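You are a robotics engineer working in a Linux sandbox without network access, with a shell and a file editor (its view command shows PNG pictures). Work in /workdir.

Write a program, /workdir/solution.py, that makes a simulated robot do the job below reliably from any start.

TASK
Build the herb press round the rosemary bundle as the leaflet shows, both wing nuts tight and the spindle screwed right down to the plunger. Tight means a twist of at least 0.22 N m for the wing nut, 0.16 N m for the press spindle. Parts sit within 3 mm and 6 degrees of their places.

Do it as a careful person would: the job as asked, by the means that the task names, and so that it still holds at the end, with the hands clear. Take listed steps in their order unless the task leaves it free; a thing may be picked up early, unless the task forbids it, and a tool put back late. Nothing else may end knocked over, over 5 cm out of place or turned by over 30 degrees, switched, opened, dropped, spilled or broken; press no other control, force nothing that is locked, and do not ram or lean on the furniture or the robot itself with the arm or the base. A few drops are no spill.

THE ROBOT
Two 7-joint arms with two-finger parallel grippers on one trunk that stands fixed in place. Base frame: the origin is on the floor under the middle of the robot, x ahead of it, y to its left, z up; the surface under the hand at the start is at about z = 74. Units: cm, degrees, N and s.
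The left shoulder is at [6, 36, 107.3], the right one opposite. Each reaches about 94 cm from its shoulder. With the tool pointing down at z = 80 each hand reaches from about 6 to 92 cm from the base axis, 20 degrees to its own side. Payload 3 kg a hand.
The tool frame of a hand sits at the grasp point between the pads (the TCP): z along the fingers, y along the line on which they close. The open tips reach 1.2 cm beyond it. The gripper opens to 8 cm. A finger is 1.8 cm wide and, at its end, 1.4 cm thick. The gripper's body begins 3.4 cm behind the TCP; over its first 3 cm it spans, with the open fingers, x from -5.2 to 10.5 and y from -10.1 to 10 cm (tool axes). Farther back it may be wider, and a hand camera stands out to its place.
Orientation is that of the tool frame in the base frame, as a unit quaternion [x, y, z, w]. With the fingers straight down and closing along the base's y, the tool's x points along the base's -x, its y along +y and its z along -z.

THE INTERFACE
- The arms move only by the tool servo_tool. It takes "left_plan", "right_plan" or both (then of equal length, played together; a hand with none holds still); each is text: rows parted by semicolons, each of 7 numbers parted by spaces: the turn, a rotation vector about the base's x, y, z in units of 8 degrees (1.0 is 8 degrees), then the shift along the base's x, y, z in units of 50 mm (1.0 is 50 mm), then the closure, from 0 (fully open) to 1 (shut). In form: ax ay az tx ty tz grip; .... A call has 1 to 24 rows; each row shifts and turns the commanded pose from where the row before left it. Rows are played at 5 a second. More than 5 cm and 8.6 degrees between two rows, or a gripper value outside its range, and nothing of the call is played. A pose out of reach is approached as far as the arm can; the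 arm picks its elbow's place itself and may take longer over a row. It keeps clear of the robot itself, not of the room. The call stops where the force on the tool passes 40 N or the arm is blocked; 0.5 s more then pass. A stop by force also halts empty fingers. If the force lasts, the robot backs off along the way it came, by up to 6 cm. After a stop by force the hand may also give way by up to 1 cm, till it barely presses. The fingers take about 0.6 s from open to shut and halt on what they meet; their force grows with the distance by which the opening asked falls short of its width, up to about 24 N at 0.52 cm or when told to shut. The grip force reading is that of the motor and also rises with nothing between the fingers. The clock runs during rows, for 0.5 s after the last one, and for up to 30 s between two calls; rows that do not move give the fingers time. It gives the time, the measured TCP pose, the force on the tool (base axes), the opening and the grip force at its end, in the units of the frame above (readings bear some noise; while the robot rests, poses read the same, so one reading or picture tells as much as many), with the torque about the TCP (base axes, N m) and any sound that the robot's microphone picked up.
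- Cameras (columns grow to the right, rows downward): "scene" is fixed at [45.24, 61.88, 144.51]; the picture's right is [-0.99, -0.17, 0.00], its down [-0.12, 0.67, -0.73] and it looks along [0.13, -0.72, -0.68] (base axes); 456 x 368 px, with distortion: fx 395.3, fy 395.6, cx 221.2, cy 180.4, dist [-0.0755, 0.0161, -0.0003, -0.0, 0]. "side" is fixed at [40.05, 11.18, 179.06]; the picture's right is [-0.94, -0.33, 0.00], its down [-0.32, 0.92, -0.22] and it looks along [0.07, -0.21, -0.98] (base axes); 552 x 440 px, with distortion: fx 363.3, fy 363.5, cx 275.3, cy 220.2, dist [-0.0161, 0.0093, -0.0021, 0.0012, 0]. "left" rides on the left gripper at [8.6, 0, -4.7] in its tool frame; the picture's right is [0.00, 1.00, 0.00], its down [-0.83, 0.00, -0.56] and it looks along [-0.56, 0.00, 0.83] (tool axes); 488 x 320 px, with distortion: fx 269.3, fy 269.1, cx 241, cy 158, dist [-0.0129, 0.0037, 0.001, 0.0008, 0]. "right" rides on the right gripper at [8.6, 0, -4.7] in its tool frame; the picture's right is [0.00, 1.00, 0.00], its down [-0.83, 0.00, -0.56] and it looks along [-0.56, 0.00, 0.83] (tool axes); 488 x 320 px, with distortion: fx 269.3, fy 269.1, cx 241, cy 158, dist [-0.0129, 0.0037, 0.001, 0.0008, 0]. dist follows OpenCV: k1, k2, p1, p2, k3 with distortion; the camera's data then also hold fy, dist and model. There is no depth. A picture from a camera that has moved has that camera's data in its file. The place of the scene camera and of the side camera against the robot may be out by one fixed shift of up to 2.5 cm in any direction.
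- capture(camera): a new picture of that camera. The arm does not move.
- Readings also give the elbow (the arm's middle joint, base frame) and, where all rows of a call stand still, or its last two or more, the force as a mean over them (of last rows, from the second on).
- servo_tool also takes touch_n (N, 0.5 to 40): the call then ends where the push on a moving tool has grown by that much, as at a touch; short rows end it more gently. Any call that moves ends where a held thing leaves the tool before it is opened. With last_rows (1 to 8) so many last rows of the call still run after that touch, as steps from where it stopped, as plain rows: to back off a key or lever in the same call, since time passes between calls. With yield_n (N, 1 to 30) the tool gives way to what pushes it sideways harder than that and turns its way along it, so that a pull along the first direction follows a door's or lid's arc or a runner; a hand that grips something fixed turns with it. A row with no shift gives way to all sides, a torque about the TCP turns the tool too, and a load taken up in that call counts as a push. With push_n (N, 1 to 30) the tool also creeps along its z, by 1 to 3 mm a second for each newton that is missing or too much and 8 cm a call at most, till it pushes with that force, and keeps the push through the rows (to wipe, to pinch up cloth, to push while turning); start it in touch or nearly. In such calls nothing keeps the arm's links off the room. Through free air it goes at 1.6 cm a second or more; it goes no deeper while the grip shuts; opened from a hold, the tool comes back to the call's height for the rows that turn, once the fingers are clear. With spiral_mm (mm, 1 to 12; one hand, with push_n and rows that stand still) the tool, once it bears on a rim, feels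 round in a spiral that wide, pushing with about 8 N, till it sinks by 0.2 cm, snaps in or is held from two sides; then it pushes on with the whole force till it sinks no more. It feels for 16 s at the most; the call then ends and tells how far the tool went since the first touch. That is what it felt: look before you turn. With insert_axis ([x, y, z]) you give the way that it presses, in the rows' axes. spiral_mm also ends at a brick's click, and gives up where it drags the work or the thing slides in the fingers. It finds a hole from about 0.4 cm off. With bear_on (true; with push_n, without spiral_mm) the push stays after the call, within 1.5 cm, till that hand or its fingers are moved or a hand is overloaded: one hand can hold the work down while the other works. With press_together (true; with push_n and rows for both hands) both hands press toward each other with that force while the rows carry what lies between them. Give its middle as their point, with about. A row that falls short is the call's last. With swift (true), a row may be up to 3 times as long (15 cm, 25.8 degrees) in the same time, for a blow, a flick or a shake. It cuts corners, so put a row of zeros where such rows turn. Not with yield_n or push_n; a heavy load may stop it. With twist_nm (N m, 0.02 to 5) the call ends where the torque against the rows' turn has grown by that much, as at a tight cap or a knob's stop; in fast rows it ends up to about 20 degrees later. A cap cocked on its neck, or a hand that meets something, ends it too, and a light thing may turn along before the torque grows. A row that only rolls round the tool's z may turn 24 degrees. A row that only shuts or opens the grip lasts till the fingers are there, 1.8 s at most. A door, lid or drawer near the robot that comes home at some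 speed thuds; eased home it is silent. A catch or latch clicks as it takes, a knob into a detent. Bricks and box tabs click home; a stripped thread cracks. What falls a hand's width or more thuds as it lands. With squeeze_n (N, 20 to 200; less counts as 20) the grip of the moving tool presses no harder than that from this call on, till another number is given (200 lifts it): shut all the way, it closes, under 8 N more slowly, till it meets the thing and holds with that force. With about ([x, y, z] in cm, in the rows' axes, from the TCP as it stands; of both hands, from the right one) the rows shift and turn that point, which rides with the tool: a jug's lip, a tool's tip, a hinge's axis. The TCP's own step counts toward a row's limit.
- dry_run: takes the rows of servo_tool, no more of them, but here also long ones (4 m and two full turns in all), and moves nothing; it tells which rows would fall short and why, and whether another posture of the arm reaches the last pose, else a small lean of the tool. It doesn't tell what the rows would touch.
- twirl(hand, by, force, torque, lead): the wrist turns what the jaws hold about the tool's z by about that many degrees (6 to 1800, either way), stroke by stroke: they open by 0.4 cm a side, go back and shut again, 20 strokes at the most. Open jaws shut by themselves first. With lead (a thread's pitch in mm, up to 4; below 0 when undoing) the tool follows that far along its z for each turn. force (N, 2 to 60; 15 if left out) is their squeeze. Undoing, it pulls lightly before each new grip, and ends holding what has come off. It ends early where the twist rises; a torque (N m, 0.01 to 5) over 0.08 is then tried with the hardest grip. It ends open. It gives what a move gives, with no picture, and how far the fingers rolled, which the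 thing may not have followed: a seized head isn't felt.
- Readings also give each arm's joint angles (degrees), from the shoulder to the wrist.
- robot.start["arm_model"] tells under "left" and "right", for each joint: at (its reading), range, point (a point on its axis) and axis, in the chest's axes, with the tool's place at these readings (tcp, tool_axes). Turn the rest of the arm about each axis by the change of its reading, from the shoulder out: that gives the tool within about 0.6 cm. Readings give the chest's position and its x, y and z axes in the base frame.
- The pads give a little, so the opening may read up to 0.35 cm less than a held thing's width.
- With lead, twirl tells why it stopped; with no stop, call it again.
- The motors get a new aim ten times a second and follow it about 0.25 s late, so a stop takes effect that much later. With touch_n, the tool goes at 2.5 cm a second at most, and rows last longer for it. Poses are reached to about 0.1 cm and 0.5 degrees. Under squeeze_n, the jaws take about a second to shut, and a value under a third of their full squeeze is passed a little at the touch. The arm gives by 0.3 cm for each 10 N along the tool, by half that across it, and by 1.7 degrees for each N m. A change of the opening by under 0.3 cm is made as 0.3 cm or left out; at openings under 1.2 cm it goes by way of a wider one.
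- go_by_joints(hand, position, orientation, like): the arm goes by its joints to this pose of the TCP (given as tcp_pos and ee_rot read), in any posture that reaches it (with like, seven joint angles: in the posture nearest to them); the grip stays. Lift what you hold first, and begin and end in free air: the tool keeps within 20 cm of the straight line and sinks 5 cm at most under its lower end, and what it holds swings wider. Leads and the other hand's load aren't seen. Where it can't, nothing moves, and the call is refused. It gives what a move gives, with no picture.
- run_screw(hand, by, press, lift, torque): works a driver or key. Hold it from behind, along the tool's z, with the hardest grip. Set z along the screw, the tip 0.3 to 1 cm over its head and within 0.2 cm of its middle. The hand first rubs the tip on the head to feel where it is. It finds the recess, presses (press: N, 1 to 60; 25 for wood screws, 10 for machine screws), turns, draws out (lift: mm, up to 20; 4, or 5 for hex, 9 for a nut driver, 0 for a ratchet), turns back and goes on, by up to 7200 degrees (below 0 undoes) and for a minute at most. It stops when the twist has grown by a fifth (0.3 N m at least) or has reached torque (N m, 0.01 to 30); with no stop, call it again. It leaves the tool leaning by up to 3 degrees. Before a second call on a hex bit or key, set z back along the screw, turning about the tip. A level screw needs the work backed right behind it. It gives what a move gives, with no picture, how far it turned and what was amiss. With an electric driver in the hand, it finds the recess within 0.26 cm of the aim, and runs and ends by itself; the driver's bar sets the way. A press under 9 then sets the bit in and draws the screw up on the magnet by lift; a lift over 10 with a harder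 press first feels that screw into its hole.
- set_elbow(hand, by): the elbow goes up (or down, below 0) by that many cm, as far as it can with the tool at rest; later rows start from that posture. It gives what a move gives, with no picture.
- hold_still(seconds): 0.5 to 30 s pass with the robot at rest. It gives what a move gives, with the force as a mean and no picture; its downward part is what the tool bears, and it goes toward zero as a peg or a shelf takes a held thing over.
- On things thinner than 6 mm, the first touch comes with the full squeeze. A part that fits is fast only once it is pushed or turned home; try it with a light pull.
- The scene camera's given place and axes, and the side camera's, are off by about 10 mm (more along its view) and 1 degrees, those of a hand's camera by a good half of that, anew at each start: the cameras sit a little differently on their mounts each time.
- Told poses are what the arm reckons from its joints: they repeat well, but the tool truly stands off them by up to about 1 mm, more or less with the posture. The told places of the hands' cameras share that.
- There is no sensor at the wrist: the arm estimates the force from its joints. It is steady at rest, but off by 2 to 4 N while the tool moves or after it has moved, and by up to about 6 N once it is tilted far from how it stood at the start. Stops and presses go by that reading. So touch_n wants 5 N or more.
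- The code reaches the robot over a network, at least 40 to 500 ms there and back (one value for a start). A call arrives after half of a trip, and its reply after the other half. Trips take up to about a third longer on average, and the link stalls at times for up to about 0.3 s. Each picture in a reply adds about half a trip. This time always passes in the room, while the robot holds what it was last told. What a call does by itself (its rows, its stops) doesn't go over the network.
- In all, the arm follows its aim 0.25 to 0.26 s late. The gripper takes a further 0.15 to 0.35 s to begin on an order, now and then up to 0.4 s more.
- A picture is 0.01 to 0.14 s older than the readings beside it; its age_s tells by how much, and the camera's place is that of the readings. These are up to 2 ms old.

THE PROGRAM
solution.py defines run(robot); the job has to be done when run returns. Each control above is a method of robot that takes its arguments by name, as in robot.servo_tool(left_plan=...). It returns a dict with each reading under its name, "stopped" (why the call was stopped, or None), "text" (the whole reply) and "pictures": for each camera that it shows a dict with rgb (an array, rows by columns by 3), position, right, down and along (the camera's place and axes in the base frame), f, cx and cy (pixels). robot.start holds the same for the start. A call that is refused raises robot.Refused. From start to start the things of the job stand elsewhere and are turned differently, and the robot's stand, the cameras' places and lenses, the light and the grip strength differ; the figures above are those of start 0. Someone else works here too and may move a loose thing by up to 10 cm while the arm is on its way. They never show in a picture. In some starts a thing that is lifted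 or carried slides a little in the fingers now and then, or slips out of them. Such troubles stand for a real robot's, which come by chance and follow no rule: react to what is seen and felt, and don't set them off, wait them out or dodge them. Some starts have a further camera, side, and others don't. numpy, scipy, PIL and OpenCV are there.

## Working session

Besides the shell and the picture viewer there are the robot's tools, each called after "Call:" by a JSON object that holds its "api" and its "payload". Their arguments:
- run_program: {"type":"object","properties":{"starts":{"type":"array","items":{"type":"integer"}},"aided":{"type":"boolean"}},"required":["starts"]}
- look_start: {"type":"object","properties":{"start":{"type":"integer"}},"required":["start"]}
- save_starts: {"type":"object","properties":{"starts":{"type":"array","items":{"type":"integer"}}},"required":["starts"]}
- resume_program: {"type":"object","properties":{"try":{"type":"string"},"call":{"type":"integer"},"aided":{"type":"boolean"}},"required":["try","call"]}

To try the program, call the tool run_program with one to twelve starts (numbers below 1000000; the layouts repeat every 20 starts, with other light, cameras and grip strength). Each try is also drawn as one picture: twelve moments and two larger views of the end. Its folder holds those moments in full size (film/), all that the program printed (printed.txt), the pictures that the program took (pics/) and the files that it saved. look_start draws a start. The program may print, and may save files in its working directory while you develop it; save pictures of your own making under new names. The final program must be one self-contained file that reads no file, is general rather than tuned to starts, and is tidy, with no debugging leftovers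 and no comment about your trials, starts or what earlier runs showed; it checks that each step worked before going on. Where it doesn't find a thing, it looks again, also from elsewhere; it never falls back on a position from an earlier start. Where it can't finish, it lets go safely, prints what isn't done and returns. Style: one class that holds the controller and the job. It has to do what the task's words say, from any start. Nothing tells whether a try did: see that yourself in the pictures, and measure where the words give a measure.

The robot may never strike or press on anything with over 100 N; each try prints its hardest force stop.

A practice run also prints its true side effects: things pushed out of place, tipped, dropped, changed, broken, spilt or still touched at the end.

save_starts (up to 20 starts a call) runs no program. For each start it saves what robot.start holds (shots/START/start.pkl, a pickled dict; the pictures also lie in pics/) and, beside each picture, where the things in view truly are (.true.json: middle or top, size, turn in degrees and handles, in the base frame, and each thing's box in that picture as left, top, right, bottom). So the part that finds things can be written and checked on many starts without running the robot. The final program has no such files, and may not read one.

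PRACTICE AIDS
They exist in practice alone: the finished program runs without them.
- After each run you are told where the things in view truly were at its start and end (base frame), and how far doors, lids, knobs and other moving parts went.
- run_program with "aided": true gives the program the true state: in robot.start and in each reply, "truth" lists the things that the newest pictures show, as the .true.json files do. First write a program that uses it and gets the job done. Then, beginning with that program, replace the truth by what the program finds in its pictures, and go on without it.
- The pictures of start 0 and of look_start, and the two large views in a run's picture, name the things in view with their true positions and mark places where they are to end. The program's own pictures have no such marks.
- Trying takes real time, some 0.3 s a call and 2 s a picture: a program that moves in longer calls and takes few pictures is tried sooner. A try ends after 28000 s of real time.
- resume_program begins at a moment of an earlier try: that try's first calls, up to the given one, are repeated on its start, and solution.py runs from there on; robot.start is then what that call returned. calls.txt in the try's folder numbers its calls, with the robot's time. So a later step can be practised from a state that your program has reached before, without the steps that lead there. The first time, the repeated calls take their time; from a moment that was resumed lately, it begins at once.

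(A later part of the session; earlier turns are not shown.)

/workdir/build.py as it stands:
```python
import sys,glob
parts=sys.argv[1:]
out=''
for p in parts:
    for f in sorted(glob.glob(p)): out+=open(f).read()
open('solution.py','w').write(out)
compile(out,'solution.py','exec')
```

```bash
cd /workdir && sed -n 421,845p src/40_press.py
```

```text
        return [spot for cost, spot in found if cost < found[0][0] + 1]

    def lying_spots(self, part, like):
        """A few clear spots from which a part that lies like a pose can well be taken to be raised."""
        if part.kind not in RAISING_GRIPS or like[2, 2] > 0.7:
            return []
        hands = HANDS if part.kind in BOARD_LOADS["left board"] else ["right"]
        return self.handy(part, self.clear_spots(part, like), RAISING_GRIPS[part.kind], hands)

    def tipping_spots(self, part):
        """Clear spots, the more upright the sooner, on which a fallen plunger tips onto its foot, or a nut off its wings."""
        if part.pose[2, 2] > {"plunger": 0.7, "nut": -0.85}.get(part.kind, -2):
            return []
        likes = [pose(turn=self.load.taken[:3, 1] * angle) @ part.pose for angle in range(-100, 101, 10)]
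        likes = sorted((like for like in likes if like[2, 2] > part.pose[2, 2] + 0.3), key=lambda like: -like[2, 2])
        return [spot for like in likes for spot in self.clear_spots(part, like)[:2]]

    def handy(self, part, spots, grip, hands):
        """The first few of the spots, each with the yaws at which one of the hands can best take the part again by a grip."""
        scene, found = self.scene(part), []
        for spot in spots:
            tools = [grip_pose(changed(part, pose=goal_pose(spot, yaw)), grip, 0, scene.floors) for yaw in range(0, 360, 15)]
            costs = [min(pose_cost(hand, tool, grip.opening, scene) + (abs(wrist_roll(hand, tool)[0]) > 100) for hand in hands)
                     for tool in tools]
            costs = {yaw: min(costs[(yaw + turn) // 15 % 24] for turn in grip.yaws) for yaw in spot.yaws}
            least = max(min(costs.values()), 0.5)
            found.append((least, changed(spot, yaws=[yaw for yaw in costs if costs[yaw] < least + 0.5])))
            if sum(cost < 1 for cost, _ in found) == 4:
                break
        return [spot for _, spot in sorted(found, key=lambda pair: pair[0])[:4] if spot.yaws]

    def clear_spots(self, part, like):
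        """Places on the boards with room round the part, turned like a pose and then about the upright, the best first."""
        points, turn, yaws, spots = self.scene(part).points, like[:3, :3], range(0, 360, 15), []
        tall = cKDTree(points[points[:, 2] > TABLE + BOARD + 0.2, :2])
        outline = part.cloud[thinned(len(part.cloud), 60)]
        for board in (self.part("left board"), self.part("right board")):
            stance = pose(turn=board.pose[:3, :3].T) @ pose([*(-turn @ part.middle)[:2], -(part.cloud @ turn[2]).min()], turn)
            spreads = np.array([apply(pose(turn=Z * yaw) @ stance, outline) for yaw in yaws])
            for at in grid((-10, -12, BOARD), (10, 12, BOARD), 2.5):
                room = tall.query(apply(board.pose, spreads + at)[..., :2], distance_upper_bound=5)[0].min(axis=1).clip(max=5)
                room *= (np.abs(spreads + at)[..., :2] < board.solids[0].outline.max(axis=0) - 0.3).all(axis=(1, 2))
                free = [yaw for yaw, gap in zip(yaws, room) if gap > 1.5]
                if free:
                    far = np.linalg.norm(apply(board.pose, at) - centre(part)) / 5
                    spots.append((far - room.max(), place(board, at, 0.3, 0.3, yaws=free, snug=False, stance=stance)))
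        return [spot for _, spot in sorted(spots, key=lambda pair: pair[0])]

    # Handling

    def grasp(self, part, way):
        """Looks at a part once more, goes down round it and closes the fingers; tells whether they hold it."""
        hand, grip, expected, part.pose = way.hand, way.grip, centre(part), part.pose @ way.flip
        self.take_turn(hand)
        self.closure[hand] = 1 - grip.opening / 8
        if not self.travel(hand, shifted(way.tool, 7 * way_out(way.tool))):
            return False
        if not self.confirm(part, self.look(hand)):
            part.score = 0
            return False
        if np.linalg.norm(centre(part) - expected) > 0.5:
            return False
        tool = grip_pose(part, grip, way.yaw, self.floors())
        if grip.low:
            tool = shifted(tool, -Z * TIP_ROUNDING * np.sin(np.radians(leaning(tool))))
        above, near = (shifted(tool, out * way_out(tool)) for out in (4.5, 0.6))
        self.move(hand, above)
        self.play({hand: leg(hand, above, near, 0.5) + leg(hand, near, tool, 0.2 if grip.low else 0.5)}, touch_n=9)
        if apart(self.aim[hand], tool) < 0.35:
            if grip.low:
                self.set_jaws(hand, *np.arange(grip.opening, max(grip.widths[0], 1.2), -0.4))
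            self.set_jaws(hand, 0, squeeze_n=20 if part.kind == "bundle" else 200)
            if grip.widths[0] < self.width(hand) < grip.widths[1]:
                self.load = Record(part=part, hand=hand, grip=grip, held=inverse(tool) @ part.pose, taken=tool)
                return True
            self.set_jaws(hand, grip.opening)
        else:
            self.misses.append(tool)
        self.back_off(hand)
        self.setbacks[id(part), id(grip)] += 1
        part.score = 0
        return False

    def holding(self):
        """Tells whether the load is still in the fingers; if it isn't, its place is in doubt."""
        load = self.load
        if load and (self.width(load.hand) < load.grip.widths[0] or self.now[f"{load.hand}_finger_force"] < 6):
            load.part.pose, load.part.score, self.load = self.aim[load.hand] @ load.held, 0, None
        return self.load is not None

    def release(self):
        """Opens the fingers where they are and draws back; the part's place is then in doubt."""
        load, self.load = self.load, None
        self.set_jaws(load.hand, load.grip.opening)
        load.part.pose, load.part.score = self.aim[load.hand] @ load.held, 0
        self.back_off(load.hand)

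    def pick(self, part, way):
        """Takes a part and lifts it, unless it turns out to be fast; tells whether it is held."""
        if not self.grasp(part, way):
            return False
        self.back_off(way.hand, 6, touch_n=15)
        if self.holding() and self.now["stopped"]:
            self.move(way.hand, self.load.taken, 0.5, touch_n=20)
            self.release()
            self.setbacks[id(part), id(way.grip)] += 1
        if self.holding():
            self.measure_load(self.look(way.hand))
        return self.holding()

    def lower(self, hand, bottom, entry):
        """Goes straight down to just below a height or to a touch, slowly where one is expected."""
        start, heights = self.aim[hand], [self.aim[hand][2, 3]]
        while heights[-1] > bottom - 0.15:
            wary = min(abs(heights[-1] - entry), abs(heights[-1] - bottom)) < 0.8
            heights.append(max(heights[-1] - (0.15 if wary else 0.45), bottom - 0.15))
        self.play({hand: [shifted(start, Z * (z - start[2, 3])) for z in heights[1:]]}, touch_n=6)
        self.aim[hand] = shifted(start, Z * (self.measured(hand)[2, 3] - start[2, 3]))

    def insert(self, hand, tool, target, taps):
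        """Lowers the load into its place, tapping round for the opening where it meets a rim; tells whether it went in."""
        bottom, entry = tool[2, 3], tool[2, 3] - target.drop + target.entry
        enough = np.inf if self.load.grip.rough else max(bottom + (0.25 if target.snug else 0.6), entry - 0.6)
        for aside in taps:
            self.move(hand, shifted(tool, aside + Z * (entry + 0.6 - bottom)), 0.4, touch_n=8)
            for _ in range(2):
                if self.holding() and not self.snagged() and self.aim[hand][2, 3] > bottom + 0.25:
                    self.lower(hand, bottom - (0.4 if target.thread else 0), entry)
            if not self.holding() or self.snagged() or not enough < self.aim[hand][2, 3] < entry + 0.4:
                break
        if target.thread is SPINDLE_THREAD:
            return self.is_fast(hand) or self.feel_in(hand)
        return self.holding() and (self.aim[hand][2, 3] <= enough or self.is_fast(hand))

    def is_fast(self, hand):
        """Tells by a light pull whether the load is fast where it is."""
        start = self.aim[hand]
        if self.holding():
            self.move(hand, shifted(start, 0.9 * Z), 0.2, touch_n=10)
        return self.holding() and apart(self.aim[hand], start) < 0.4

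    def feel_in(self, hand):
        """Presses the load down and circles with it for its hole; tells whether it sits in there."""
        if self.holding():
            still = plan_text([self.aim[hand]] * 4, self.closure[hand])
            self.call("servo_tool", **{f"{hand}_plan": still}, push_n=8, spiral_mm=4, insert_axis=[0, 0, -1])
            self.aim[hand] = self.measured(hand)
        return self.holding() and ("two sides" in self.now["text"] or self.is_fast(hand))

    def put(self, target):
        """Brings the load to a place and lowers it there; tells whether it arrived. The fingers stay shut."""
        hand, part, hover = self.load.hand, self.load.part, Z * (target.entry - target.drop + 2.5)
        missed = []
        for attempt in range(4):
            ways = self.placements(hand, self.load.held, self.load.grip.opening, target, self.scene())
            ways.sort(key=lambda way: way.cost + 0.6 * sum(abs(wrap(way.yaw - yaw)) < 40 for yaw in missed))
            way = next((way for way in ways[:6] if self.in_reach(hand, shifted(way.tool, hover), way.tool)), None)
            if not way:
                return False
            arrived = self.travel(hand, shifted(way.tool, hover))
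            view = self.look(hand)
            if not self.holding() or not (self.measure_load(view) or self.load.grip.rough):
                return False
            self.follow_press([view])
            if attempt and target.mate.mate:
                self.confirm(target.mate, view)
            tool = goal_pose(target, way.yaw, target.drop) @ inverse(self.load.held)
            if arrived and apart(tool, way.tool) < 1.8 and np.linalg.norm(turn_between(tool, way.tool)) < 8:
                self.move(hand, shifted(tool, hover), 0.6)
                tapping = attempt and target.snug and target.thread is not SPINDLE_THREAD
                if self.insert(hand, tool, target, TAPS if tapping else TAPS[:1]):
                    part.pose, part.views = goal_pose(target, way.yaw), []
                    return True
                if not self.holding():
                    return False
                missed.append(way.yaw)
                self.move(hand, shifted(self.aim[hand], Z * max(tool[2, 3] + hover[2] - self.aim[hand][2, 3], 1)), 1.0)
        return False

    def let_go(self, target):
        """Opens the fingers, draws back and looks whether the part has stayed."""
        hand, part = self.load.hand, self.load.part
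        self.set_jaws(hand, target.opening or self.load.grip.opening)
        self.load = None
        self.back_off(hand)
        self.closure[hand] = 0.0
        self.set_jaws(hand, 8)
        view = self.look(hand)
        self.follow_press([view])
        seen = self.confirm(part, view, LIKELY if target.snug else SURE)
        part.score = float(seen and (not target.snug or self.is_at(part, target)))

    def set_down(self, target=None):
        """Puts the load down: at a stopover on the way to a place, else on a clear spot as it hangs, else by touch alone."""
        hand, part = self.load.hand, self.load.part
        part.pose = shifted(self.load.taken, (self.aim[hand] - self.load.taken)[:3, 3]) @ self.load.held
        spots = self.tipping_spots(part) + self.lying_spots(part, part.pose) + self.clear_spots(part, part.pose)[:3]
        for spot in [*(self.stopovers(part, target) if target and not self.load.grip.rough else []), *spots]:
            if self.holding() and self.put(spot):
                self.let_go(spot)
        if self.holding():
            spot = goal_pose(spots[0])[:3, 3] if spots else centre(self.part(f"{hand} board"))
            self.travel(hand, hand_down(spot + Z * (2 * part.radius + 2), swing_twist(self.aim[hand])[1]))
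            self.lower(hand, spot[2] + 1.4, spot[2] + 2.5)
            self.release()

    def make_room(self, part):
        """For a part that no hand can get at: has it looked at again, and from the second time on moves a neighbour away."""
        part.score = 0
        self.setbacks[id(part)] += 1
        if self.setbacks[id(part)] > 5:
            raise RuntimeError(f"no hand can get at the {part.kind}")
        neighbours = [(np.linalg.norm(centre(other) - centre(part)) - other.radius, other)
                      for other in self.loose() if other is not part]
        for gap, other in sorted(neighbours, key=lambda pair: pair[0])[:2]:
            way = self.setbacks[id(part)] > 1 and gap < 15 and self.plan(other, self.pickups(other), None)
            if way and self.pick(other, way):
                self.set_down()
                return

    def is_at(self, part, target):
        """Tells whether a part sits in its place; one on a thread, and the bundle in the tube, may lean or sink some way."""
        goal = goal_pose(target)
        aside, above = np.linalg.norm((centre(part) - apply(goal, part.middle))[:2]), (part.pose - goal)[2, 3]
        lean = angle_between(part.pose[:3, 2], Z)
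        if part.kind == "bundle":
            return aside < 0.9 and lean < 25 and abs(above) < 0.8
        if target.thread:
            return aside < 0.6 and lean < 15 and -0.4 - target.thread.depth < above < 0.5
        askew = min(abs(wrap(bearing(part.pose[:, 0]) - bearing(goal[:, 0]) - yaw)) for yaw in target.yaws)
        return aside < (0.5 if len(part.views) > 1 else 0.3) and lean < 5 and -0.4 < above < 0.3 and askew < 8

    def carry(self, part, target):
        """Takes a part to its place, or to a stopover where it can't go there at once."""
        pickups = self.pickups(part)
        plans = ((goal, self.plan(part, pickups, goal)) for goal in chain([target], self.stopovers(part, target), [None]))
        goal, way = next((plan for plan in plans if plan[1]), (None, None))
        if not way:
            self.make_room(part)
        elif self.pick(part, way) and goal and self.put(goal):
            if goal.thread is not NUT_THREAD:
                self.let_go(goal)
        elif self.holding():
            self.set_down(target)

    def centre_bundle(self, bundle):
        """Where the bundle has landed off the press's middle, shifts the tube and so the bundle."""
        base, tube = self.part("base"), self.part("tube")
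        bundle.pose = pose([*centre(bundle)[:2], tube.pose[2, 3]])
        for last in (False, False, False, True):
            tube.views = bundle.views = self.look_round(centre(bundle), 22)
            for part in (base, self.part("pan"), self.part("disc"), tube, bundle):
                fit_pose(part, tube.views, (0.15, 0.15, 1e-3, 1e-3, 1e-3, 1), self.others(part))
            off, stood = (bundle.pose - base.pose)[:3, 3] * [1, 1, 0], tube.pose
            if np.linalg.norm(off) < 0.19 or last:
                break
            way = self.plan(tube, [way for way in self.pickups(tube) if abs(way.grip.lean) < 15], None)
            if way and self.grasp(tube, way):
                self.move(way.hand, shifted(self.aim[way.hand], -off), 0.1, touch_n=8)
                self.release()
                tube.pose, bundle.pose = shifted(stood, -off / 2), shifted(bundle.pose, -off / 2)
            tube.score = 1.0

    def install(self, part, target):
        """Works on a part until it sits in its place, and is seated and tight if it has a thread."""
        tight, depth = False, target.thread.depth if target.thread else 0
        for _ in range(14):
            if not self.load:
                self.clear_doubts()
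            if part.score < SURE and not self.find(part):
                raise RuntimeError(f"the {part.kind} can't be found")
            goal = goal_pose(target, above=-depth)
            if not self.is_at(part, target):
                self.carry(part, target)
            elif target.thread and (not tight or (part.pose - goal)[2, 3] > 0.3):
                tight = self.screw_down(part, target)
            else:
                if part.kind == "bundle":
                    self.centre_bundle(part)
                part.mate = target.mate
                self.set_upright(part, goal[2, 3])
                off = (goal_pose(target) - part.pose)[:3, 3] * [1, 1, 0]
                part.pose = shifted(part.pose, unit(off) * min(np.linalg.norm(off), 0.12))
                return
        raise RuntimeError(f"the {part.kind} won't go into its place")

    def stroke(self, thread, angle, step, **options):
        """Turns the load clockwise by an angle, or to where the wrist's range ends; tells whether nothing stopped it."""
        hand, part = self.load.hand, self.load.part
        start, axis = self.aim[hand], part.pose[:3, 3]
        angle = np.clip(wrist_roll(hand, start)[0] + ROLL - 5, 0, angle)
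        angles = np.linspace(0, angle, int(angle / step) + 2)[1:]
        self.play({hand: [shifted(turned(start, -Z * a, axis), -Z * 1.3 * thread.pitch * a / 360) for a in angles]}, **options)
        angle = wrist_roll(hand, start)[0] - wrist_roll(hand, self.aim[hand])[0]
        part.pose = shifted(part.pose, -Z * thread.pitch * angle / 360)
        return not self.now["stopped"]

    def wrench(self, hand):
        """The force on a hand, and the torque about the upright."""
        return np.array([*self.now[f"{hand}_ft_force"], self.now[f"{hand}_moment"][2]])

    def screw_down(self, part, target):
        """Screws a part down, stroke by stroke; tells whether it has borne well over the twist asked and is seen after that."""
        thread, seated, tight = target.thread, goal_pose(target)[2, 3] - target.thread.depth, False
        if not self.load:
            way = self.plan(part, [way for way in self.pickups(part) if way.grip.lean == 0], None)
            if not way or not self.grasp(part, way):
                return False
        hand, height = self.load.hand, self.load.grip.tool[2, 3]
        self.move(hand, hand_down([*part.pose[:2, 3], self.aim[hand][2, 3] - 0.15], swing_twist(self.aim[hand])[1]), 0.3)
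        idle = self.wrench(hand)
        for count in range(int(3 * thread.depth / thread.pitch) + 8):
            fast = count > 0 and part.pose[2, 3] - seated > 0.7 * thread.pitch + 0.1 + 0.1 * thread.depth
            if not self.stroke(thread, 360, 20 if fast else 8, twist_nm=0.55 if fast else thread.torque + 0.2):
                for _ in range(9):
                    self.stroke(thread, 3.5, 8)
                    if (self.wrench(hand) - idle)[3] > thread.torque + 0.25:
                        break
            if not self.holding():
                break
            strained = self.wrench(hand)
            self.set_jaws(hand, thread.opening)
            strain = strained - self.wrench(hand)
            tight = strain[3] > thread.torque + 0.12
            if tight:
                break
            part.pose = shifted(part.pose, [*np.clip(0.012 * strain[:2], -0.15, 0.15), max(seated - part.pose[2, 3], 0)])
            roll, yaw = wrist_roll(hand, self.aim[hand])
            back = 0 if roll > 45 - ROLL else (ROLL - roll) // thread.flats * thread.flats
            level = hand_down(part.pose[:3, 3] + Z * height, yaw)
            self.play({hand: [turned(level, Z * angle, level[:3, 3]) for angle in np.linspace(0, back, int(back / 23) + 2)]})
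            idle = self.wrench(hand)
            self.set_jaws(hand, 0)
        self.set_jaws(hand, thread.opening)
        self.load, part.score = None, 0
        self.back_off(hand)
        return tight and self.find(part, LIKELY)

    def wanted_shift(self):
        """The best free slide of the base: the left hand has to reach its middle, the right one both rods and the last parts.

        The ring and the rods stay behind the boards' front, and so well over the table.
        """
        base, scene = self.part("base"), self.scene(self.part("base"))
        spots = [("left", base.pose[:3, 3])] + [("right", apply(base.pose, X * x)) for x in (-ROD_SPREAD, ROD_SPREAD)]
        front = min(apply(board.pose, board.cloud)[:, 0].min() for board in self.others(base) if board.kind in FLOORS)
        plate, *works = (apply(base.pose, s.points)[:, 0].min() - front for s in base.solids)
        bar = apply(base.pose, np.outer(np.linspace(-9, 9, 7), X))
        late = np.array([centre(part) for part in self.parts if part.kind in ("nut", "spindle", "crossbar")])

        def drawback(shift):
            excess = max(np.linalg.norm((spot + shift - SHOULDER[hand])[:2]) for hand, spot in spots) - 77
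            crowding = 14 - np.linalg.norm(late[:, None] - bar - shift, axis=2).min()
            return 4 * max(excess, 0) + 1.5 * max(crowding, 0) + 0.5 * max(-3 - plate - shift[0], 0) + np.linalg.norm(shift)

        nearest = gaps(base.boxes[:1], base.pose, scene)[:-1]
        for shift in sorted(grid((-20, -10, 0), (0, 10, 0), 1), key=drawback):
            path = [shifted(base.pose, shift * share) for share in np.linspace(0, 1, 6)[1:]]
            if min(works) + shift[0] > -1.5 or shift[0] == 0:
                if all((gaps(base.boxes[:1], at, scene)[:-1] >= np.minimum(nearest - 0.01, 1.0)).all() for at in path):
                    return shift
        return np.zeros(3)

    def bring_base_near(self):
        """Slides the base, pinched by its ring, to where both hands can work on it."""
        base = self.part("base")
        for _ in range(4):
            self.clear_doubts()
            shift, scene = self.wanted_shift(), self.scene(base)
            if np.linalg.norm(shift) < 1.5:
                return
            shift = shift + unit(shift)
            ways = [way for way in self.pickups(base) if all(
                np.isfinite(pose_cost(way.hand, shifted(way.tool, shift * share), 2, scene)) for share in (0.33, 0.66, 1))]
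            way = self.plan(base, ways, None)
            if way and self.grasp(base, way):
                hand, start = way.hand, self.aim[way.hand]
                eased = shifted(start, Z * 0.1)
                self.play({hand: [eased, *leg(hand, eased, shifted(eased, shift), 0.8)]})
                base.pose, base.score, self.load = shifted(base.pose, (self.aim[hand] - start)[:3, 3] * [1, 1, 0]), 0, None
                self.set_jaws(hand, 2)
                self.back_off(hand)

    # The job

    def places(self):
        """Where the parts go, in the leaflet's order."""
        base, part, rods = self.part("base"), self.part, (-ROD_SPREAD, ROD_SPREAD)
        return [place(base, (0, 0, 1.6), entry=0.5),
                place(part("pan"), (0, 0, 0.4), entry=1.1, drop=0.3, opening=6.5),
                place(part("disc"), (0, 0, 1.2), entry=0.9, opening=6.6),
                place(part("tube"), (0, 0, 0), entry=6, drop=3.7),
                place(part("tube"), (0, 0, 5), entry=1, drop=0.1),
                *[place(base, (x, 0, 1.6), entry=13.4, drop=1.8) for x in rods],
                place(base, (0, 0, 12.6), entry=2.4, yaws=BOTH_WAYS),
                *[place(base, (x, 0, 14.8), entry=0.2, thread=NUT_THREAD) for x in rods],
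                place(part("crossbar"), (0, 0, 1.6), entry=0.2, thread=SPINDLE_THREAD)]

    def build(self):
        self.first_look()
        self.bring_base_near()
        for kind, target in zip(ORDER, self.places()):
            loose = [part for part in self.loose() if part.kind == kind]
            self.install(max(loose, key=lambda part: part.score + 0.2 * part.pose[2, 2]), target)
            self.undone.pop(0)

    def finish(self):
        """Puts any load down and takes both hands away."""
        if self.holding():
            self.set_down()
        for hand in HANDS:
            self.travel(hand, PARKED[hand])


def run(robot):
    press = HerbPress(robot)
    for stage in (press.build, press.finish):
        try:
            stage()
        except Exception as trouble:
            print(f"Stopped: {trouble}.")
    if press.undone:
        print(f"Not fitted: {', '.join(press.undone)}.")
    else:
        print("The press is built, with both wing nuts and the spindle tight.")
```

```bash
cd /workdir && cp -r src src_041 && python build.py 'src/*.py' dev/log.py && grep -c zresume solution.py; wc -l solution.py; cat dev/log.py | head -120
```

```text
0
1907 solution.py


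import resource, os, re, pickle, time, traceback, functools
LOG = Record(f=None, depth=0, views=[], truth={}, t0=time.time(), tag='')
TRUE = {'base':'press base','pan':'drip pan','disc':'drain disc','tube':'sieve tube','bundle':'rosemary bundle','plunger':'red plunger','crossbar':'wooden crossbar','sleeve':'black sleeve','nut':'wing nut','spindle':'press spindle'}
def P(*a):
    LOG.f.write('  '*LOG.depth+' '.join(str(x) for x in a)+'\n'); LOG.f.flush()
def r2(v,n=2): return '['+' '.join(f'{x:.{n}f}' for x in np.ravel(v))+']'
def err(part):
    l=LOG.truth.get(TRUE.get(part.kind),[])
    s=f'{part.kind} {r2(centre(part))} tilt {angle_between(part.pose[:3,2],Z):.1f} sc {part.score:.2f}'
    if not l: return s
    t=min(l,key=lambda t:np.linalg.norm(centre(part)-t['centre']))
    return s+f" ERR {r2(centre(part)-t['centre'])} ttilt {t['tilt']} yaw {bearing(part.pose[:,0]):.0f}/{t['yaw']:.0f}"
def tl(h,T):
    l,y=swing_twist(T); return f'{h[0]} {r2(T[:3,3],1)} lean {np.linalg.norm(l):.0f} roll {wrist_roll(h,T)[0]:.0f} str {stretch(h,T):.0f}'
def brief(x):
    if isinstance(x,Record):
        if hasattr(x,'kind'): return err(x)
        if hasattr(x,'grip') and hasattr(x,'tool'): return f'way({tl(x.hand,x.tool)} glean {x.grip.lean} at {r2(x.grip.tool[:3,3],1)} cost {x.cost:.1f})'
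        if hasattr(x,'mate'): return f'on {x.mate.kind} {r2(x.offset[:3,3],1)}'
        if hasattr(x,'image'): return f'view{x.no}'
        return '.'
    if isinstance(x,np.ndarray): return r2(x[:3,3]) if x.shape==(4,4) else r2(x)
    if isinstance(x,list): return f'list{len(x)}'
    if isinstance(x,(float,np.floating)): return f'{x:.2f}'
    if isinstance(x,tuple): return ''
    return str(x)
def wrap_method(name,enter=True):
    f=getattr(HerbPress,name)
    @functools.wraps(f)
    def g(self,*a,**k):
        if enter: P(f'> {name}',*[brief(x) for x in a],f't={self.now["time_s"]} n={LOG.n} r={time.time()-LOG.t0:.0f}')
        LOG.depth+=1
        try: r=f(self,*a,**k)
        finally: LOG.depth-=1
        extra=''
        if name in('confirm','find','let_go','screw_down') and hasattr(a[0],'kind'): extra=err(a[0])
        if name=='measure_load': extra=err(self.load.part)+f' held {r2(self.load.held[:3,3])} ax {r2(self.load.held[:3,2])} x {r2(self.load.held[:3,0])} {LOG.fit/.7:.2f} {LOG.rates[-1:]}'
        if name=='stroke': extra=r2(self.load.part.pose[:3,3])
        if name=='lower': extra=f'left {self.aim[a[0]][2,3]-a[1]:.2f}'
        if name=='confirm': extra+=f' rate {LOG.rates[-1]}'
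        if name=='follow_press': extra=err(self.part('base'))+f' fit {LOG.fit:.2f}'
        if name=='first_look': extra=''.join('\n    '+err(p) for p in self.parts)
        if name=='follow_press': extra+=f' basescore {self.part("base").score:.2f}'
        if name in('confirm','measure_load'): LOG.rates=[]
        P(f'< {name}' if enter else f'- {name} '+' '.join(brief(x) for x in a[:2]),'=',brief(r),extra)
        return r
    setattr(HerbPress,name,g)
for n in 'first_look find look_closer look_round survey grasp put insert let_go set_down make_room centre_bundle install screw_down bring_base_near'.split(): wrap_method(n)
for n in 'is_fast confirm follow_press measure_load plan lower stroke wanted_shift'.split(): wrap_method(n,False)
LOG.rates=[]; LOG.n=0; LOG.fit=0
_rate,_fit,_call,_snap,_reach=rate,fit_pose,HerbPress.call,HerbPress.snap,HerbPress.in_reach
def rate(*a,**k):
    r=_rate(*a,**k); LOG.rates.append(round(float(r),2)); return r
def fit_pose(*a,**k):
    LOG.fit=_fit(*a,**k); return LOG.fit
def note(r):
    if r.get('truth'):
        T={}
        for t in r['truth']: T.setdefault(t['name'],[]).append(t)
        LOG.truth.update(T)
def call(self,control,**k):
    r=_call(self,control,**k); LOG.n+=1; note(r)
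    if control=='set_elbow': P(f". {LOG.n} elbow {k['hand']} {r[k['hand']+'_elbow']} q={r2(r[k['hand']+'_joint angles'],0)} t={r['time_s']}",[l for l in r['text'].split('\n') if not re.match(r'(time_s|left_|right_|chest|truth|\w+ joints allow)',l)])
    if control=='servo_tool':
        h='left' if 'left_plan' in k else 'right'; n=self.now
        extra=[l for l in n['text'].split('\n') if l and not re.match(r'(time_s|left_|right_|chest|truth|\w+ joints allow|\w+ hand: (played|all))',l)]
        opts={a:b for a,b in k.items() if 'plan' not in a}; rows=k[h+'_plan'].count(';')+1
        if opts or r['stopped'] or rows==1 or any('heard' in l or 'reach' in l for l in extra):
            P(f". {LOG.n} {h[0]}{rows} {opts or ''} p={n[h+'_tcp_pos']} F={n[h+'_ft_force']} M={n[h+'_moment'][2]} w={n[h+'_gripper_width']} g={n[h+'_finger_force']} q={r2(n[h+'_joint angles'][2:],0)}",'STOP' if r['stopped'] else '',' | '.join(extra).replace("the commanded pose now lies on the row's line, as far along as the tool got",'')[:330])
    return r
def snap(self,hand):
    v=_snap(self,hand); v.no=len(LOG.views)
    LOG.views.append(dict(pic={k:(cv2.imencode('.png',x)[1] if k=='rgb' else x) for k,x in self.now['pictures'][hand].items()},hand=hand,width=self.width(hand),truth=self.now.get('truth'),n=LOG.n,t=self.now['time_s'],
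        parts=[(p.kind,p.pose.copy(),p.mate is not None) for p in self.parts],held=self.load and (self.load.part.kind,self.load.held.copy())))
    return v
def in_reach(self,hand,*tools):
    r=_reach(self,hand,*tools); LOG.n+=1
    if not r: P('  unreachable',tl(hand,tools[-1]))
    return r
_look=HerbPress.look
def look(self,hand):
    before=[p.score for p in self.parts]; v=_look(self,hand)
    for p,b in zip(self.parts,before):
        if p.score<b: P('MISSED',f'view{v.no}',err(p))
    return v
HerbPress.call,HerbPress.snap,HerbPress.in_reach,HerbPress.look=call,snap,in_reach,look
_init=HerbPress.__init__
def init(self,robot): _init(self,robot); LOG.press=self
HerbPress.__init__=init
def traced(name):
    f=getattr(HerbPress,name)
    def g(self):
        try: return f(self)
        except Exception: P(traceback.format_exc()[-900:]); raise
    setattr(HerbPress,name,g)
traced('build'); traced('finish')
_run=run
def run(robot):
    LOG.f=open('out.txt','w'); note(robot.start)
    try: _run(robot)
    except Exception: P(traceback.format_exc()); print('CRASH',traceback.format_exc()[-300:])
    finally:
        s=LOG.press; P('end',s.now['time_s'],'real',round(time.time()-LOG.t0),s.undone)
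        print('t',s.now['time_s'],'real',round(time.time()-LOG.t0),'MB',resource.getrusage(resource.RUSAGE_SELF).ru_maxrss//1024)
        pickle.dump(dict(views=LOG.views,bias=s.bias,mounts=s.mounts,white=s.white,leaflet=[{**vars(p),'solids':[vars(x) for x in p.solids]} for p in s.parts if p.kind=='leaflet'][0],parts=[(p.kind,p.pose,p.mate is not None) for p in s.parts]),open('log.pkl','wb'))
```

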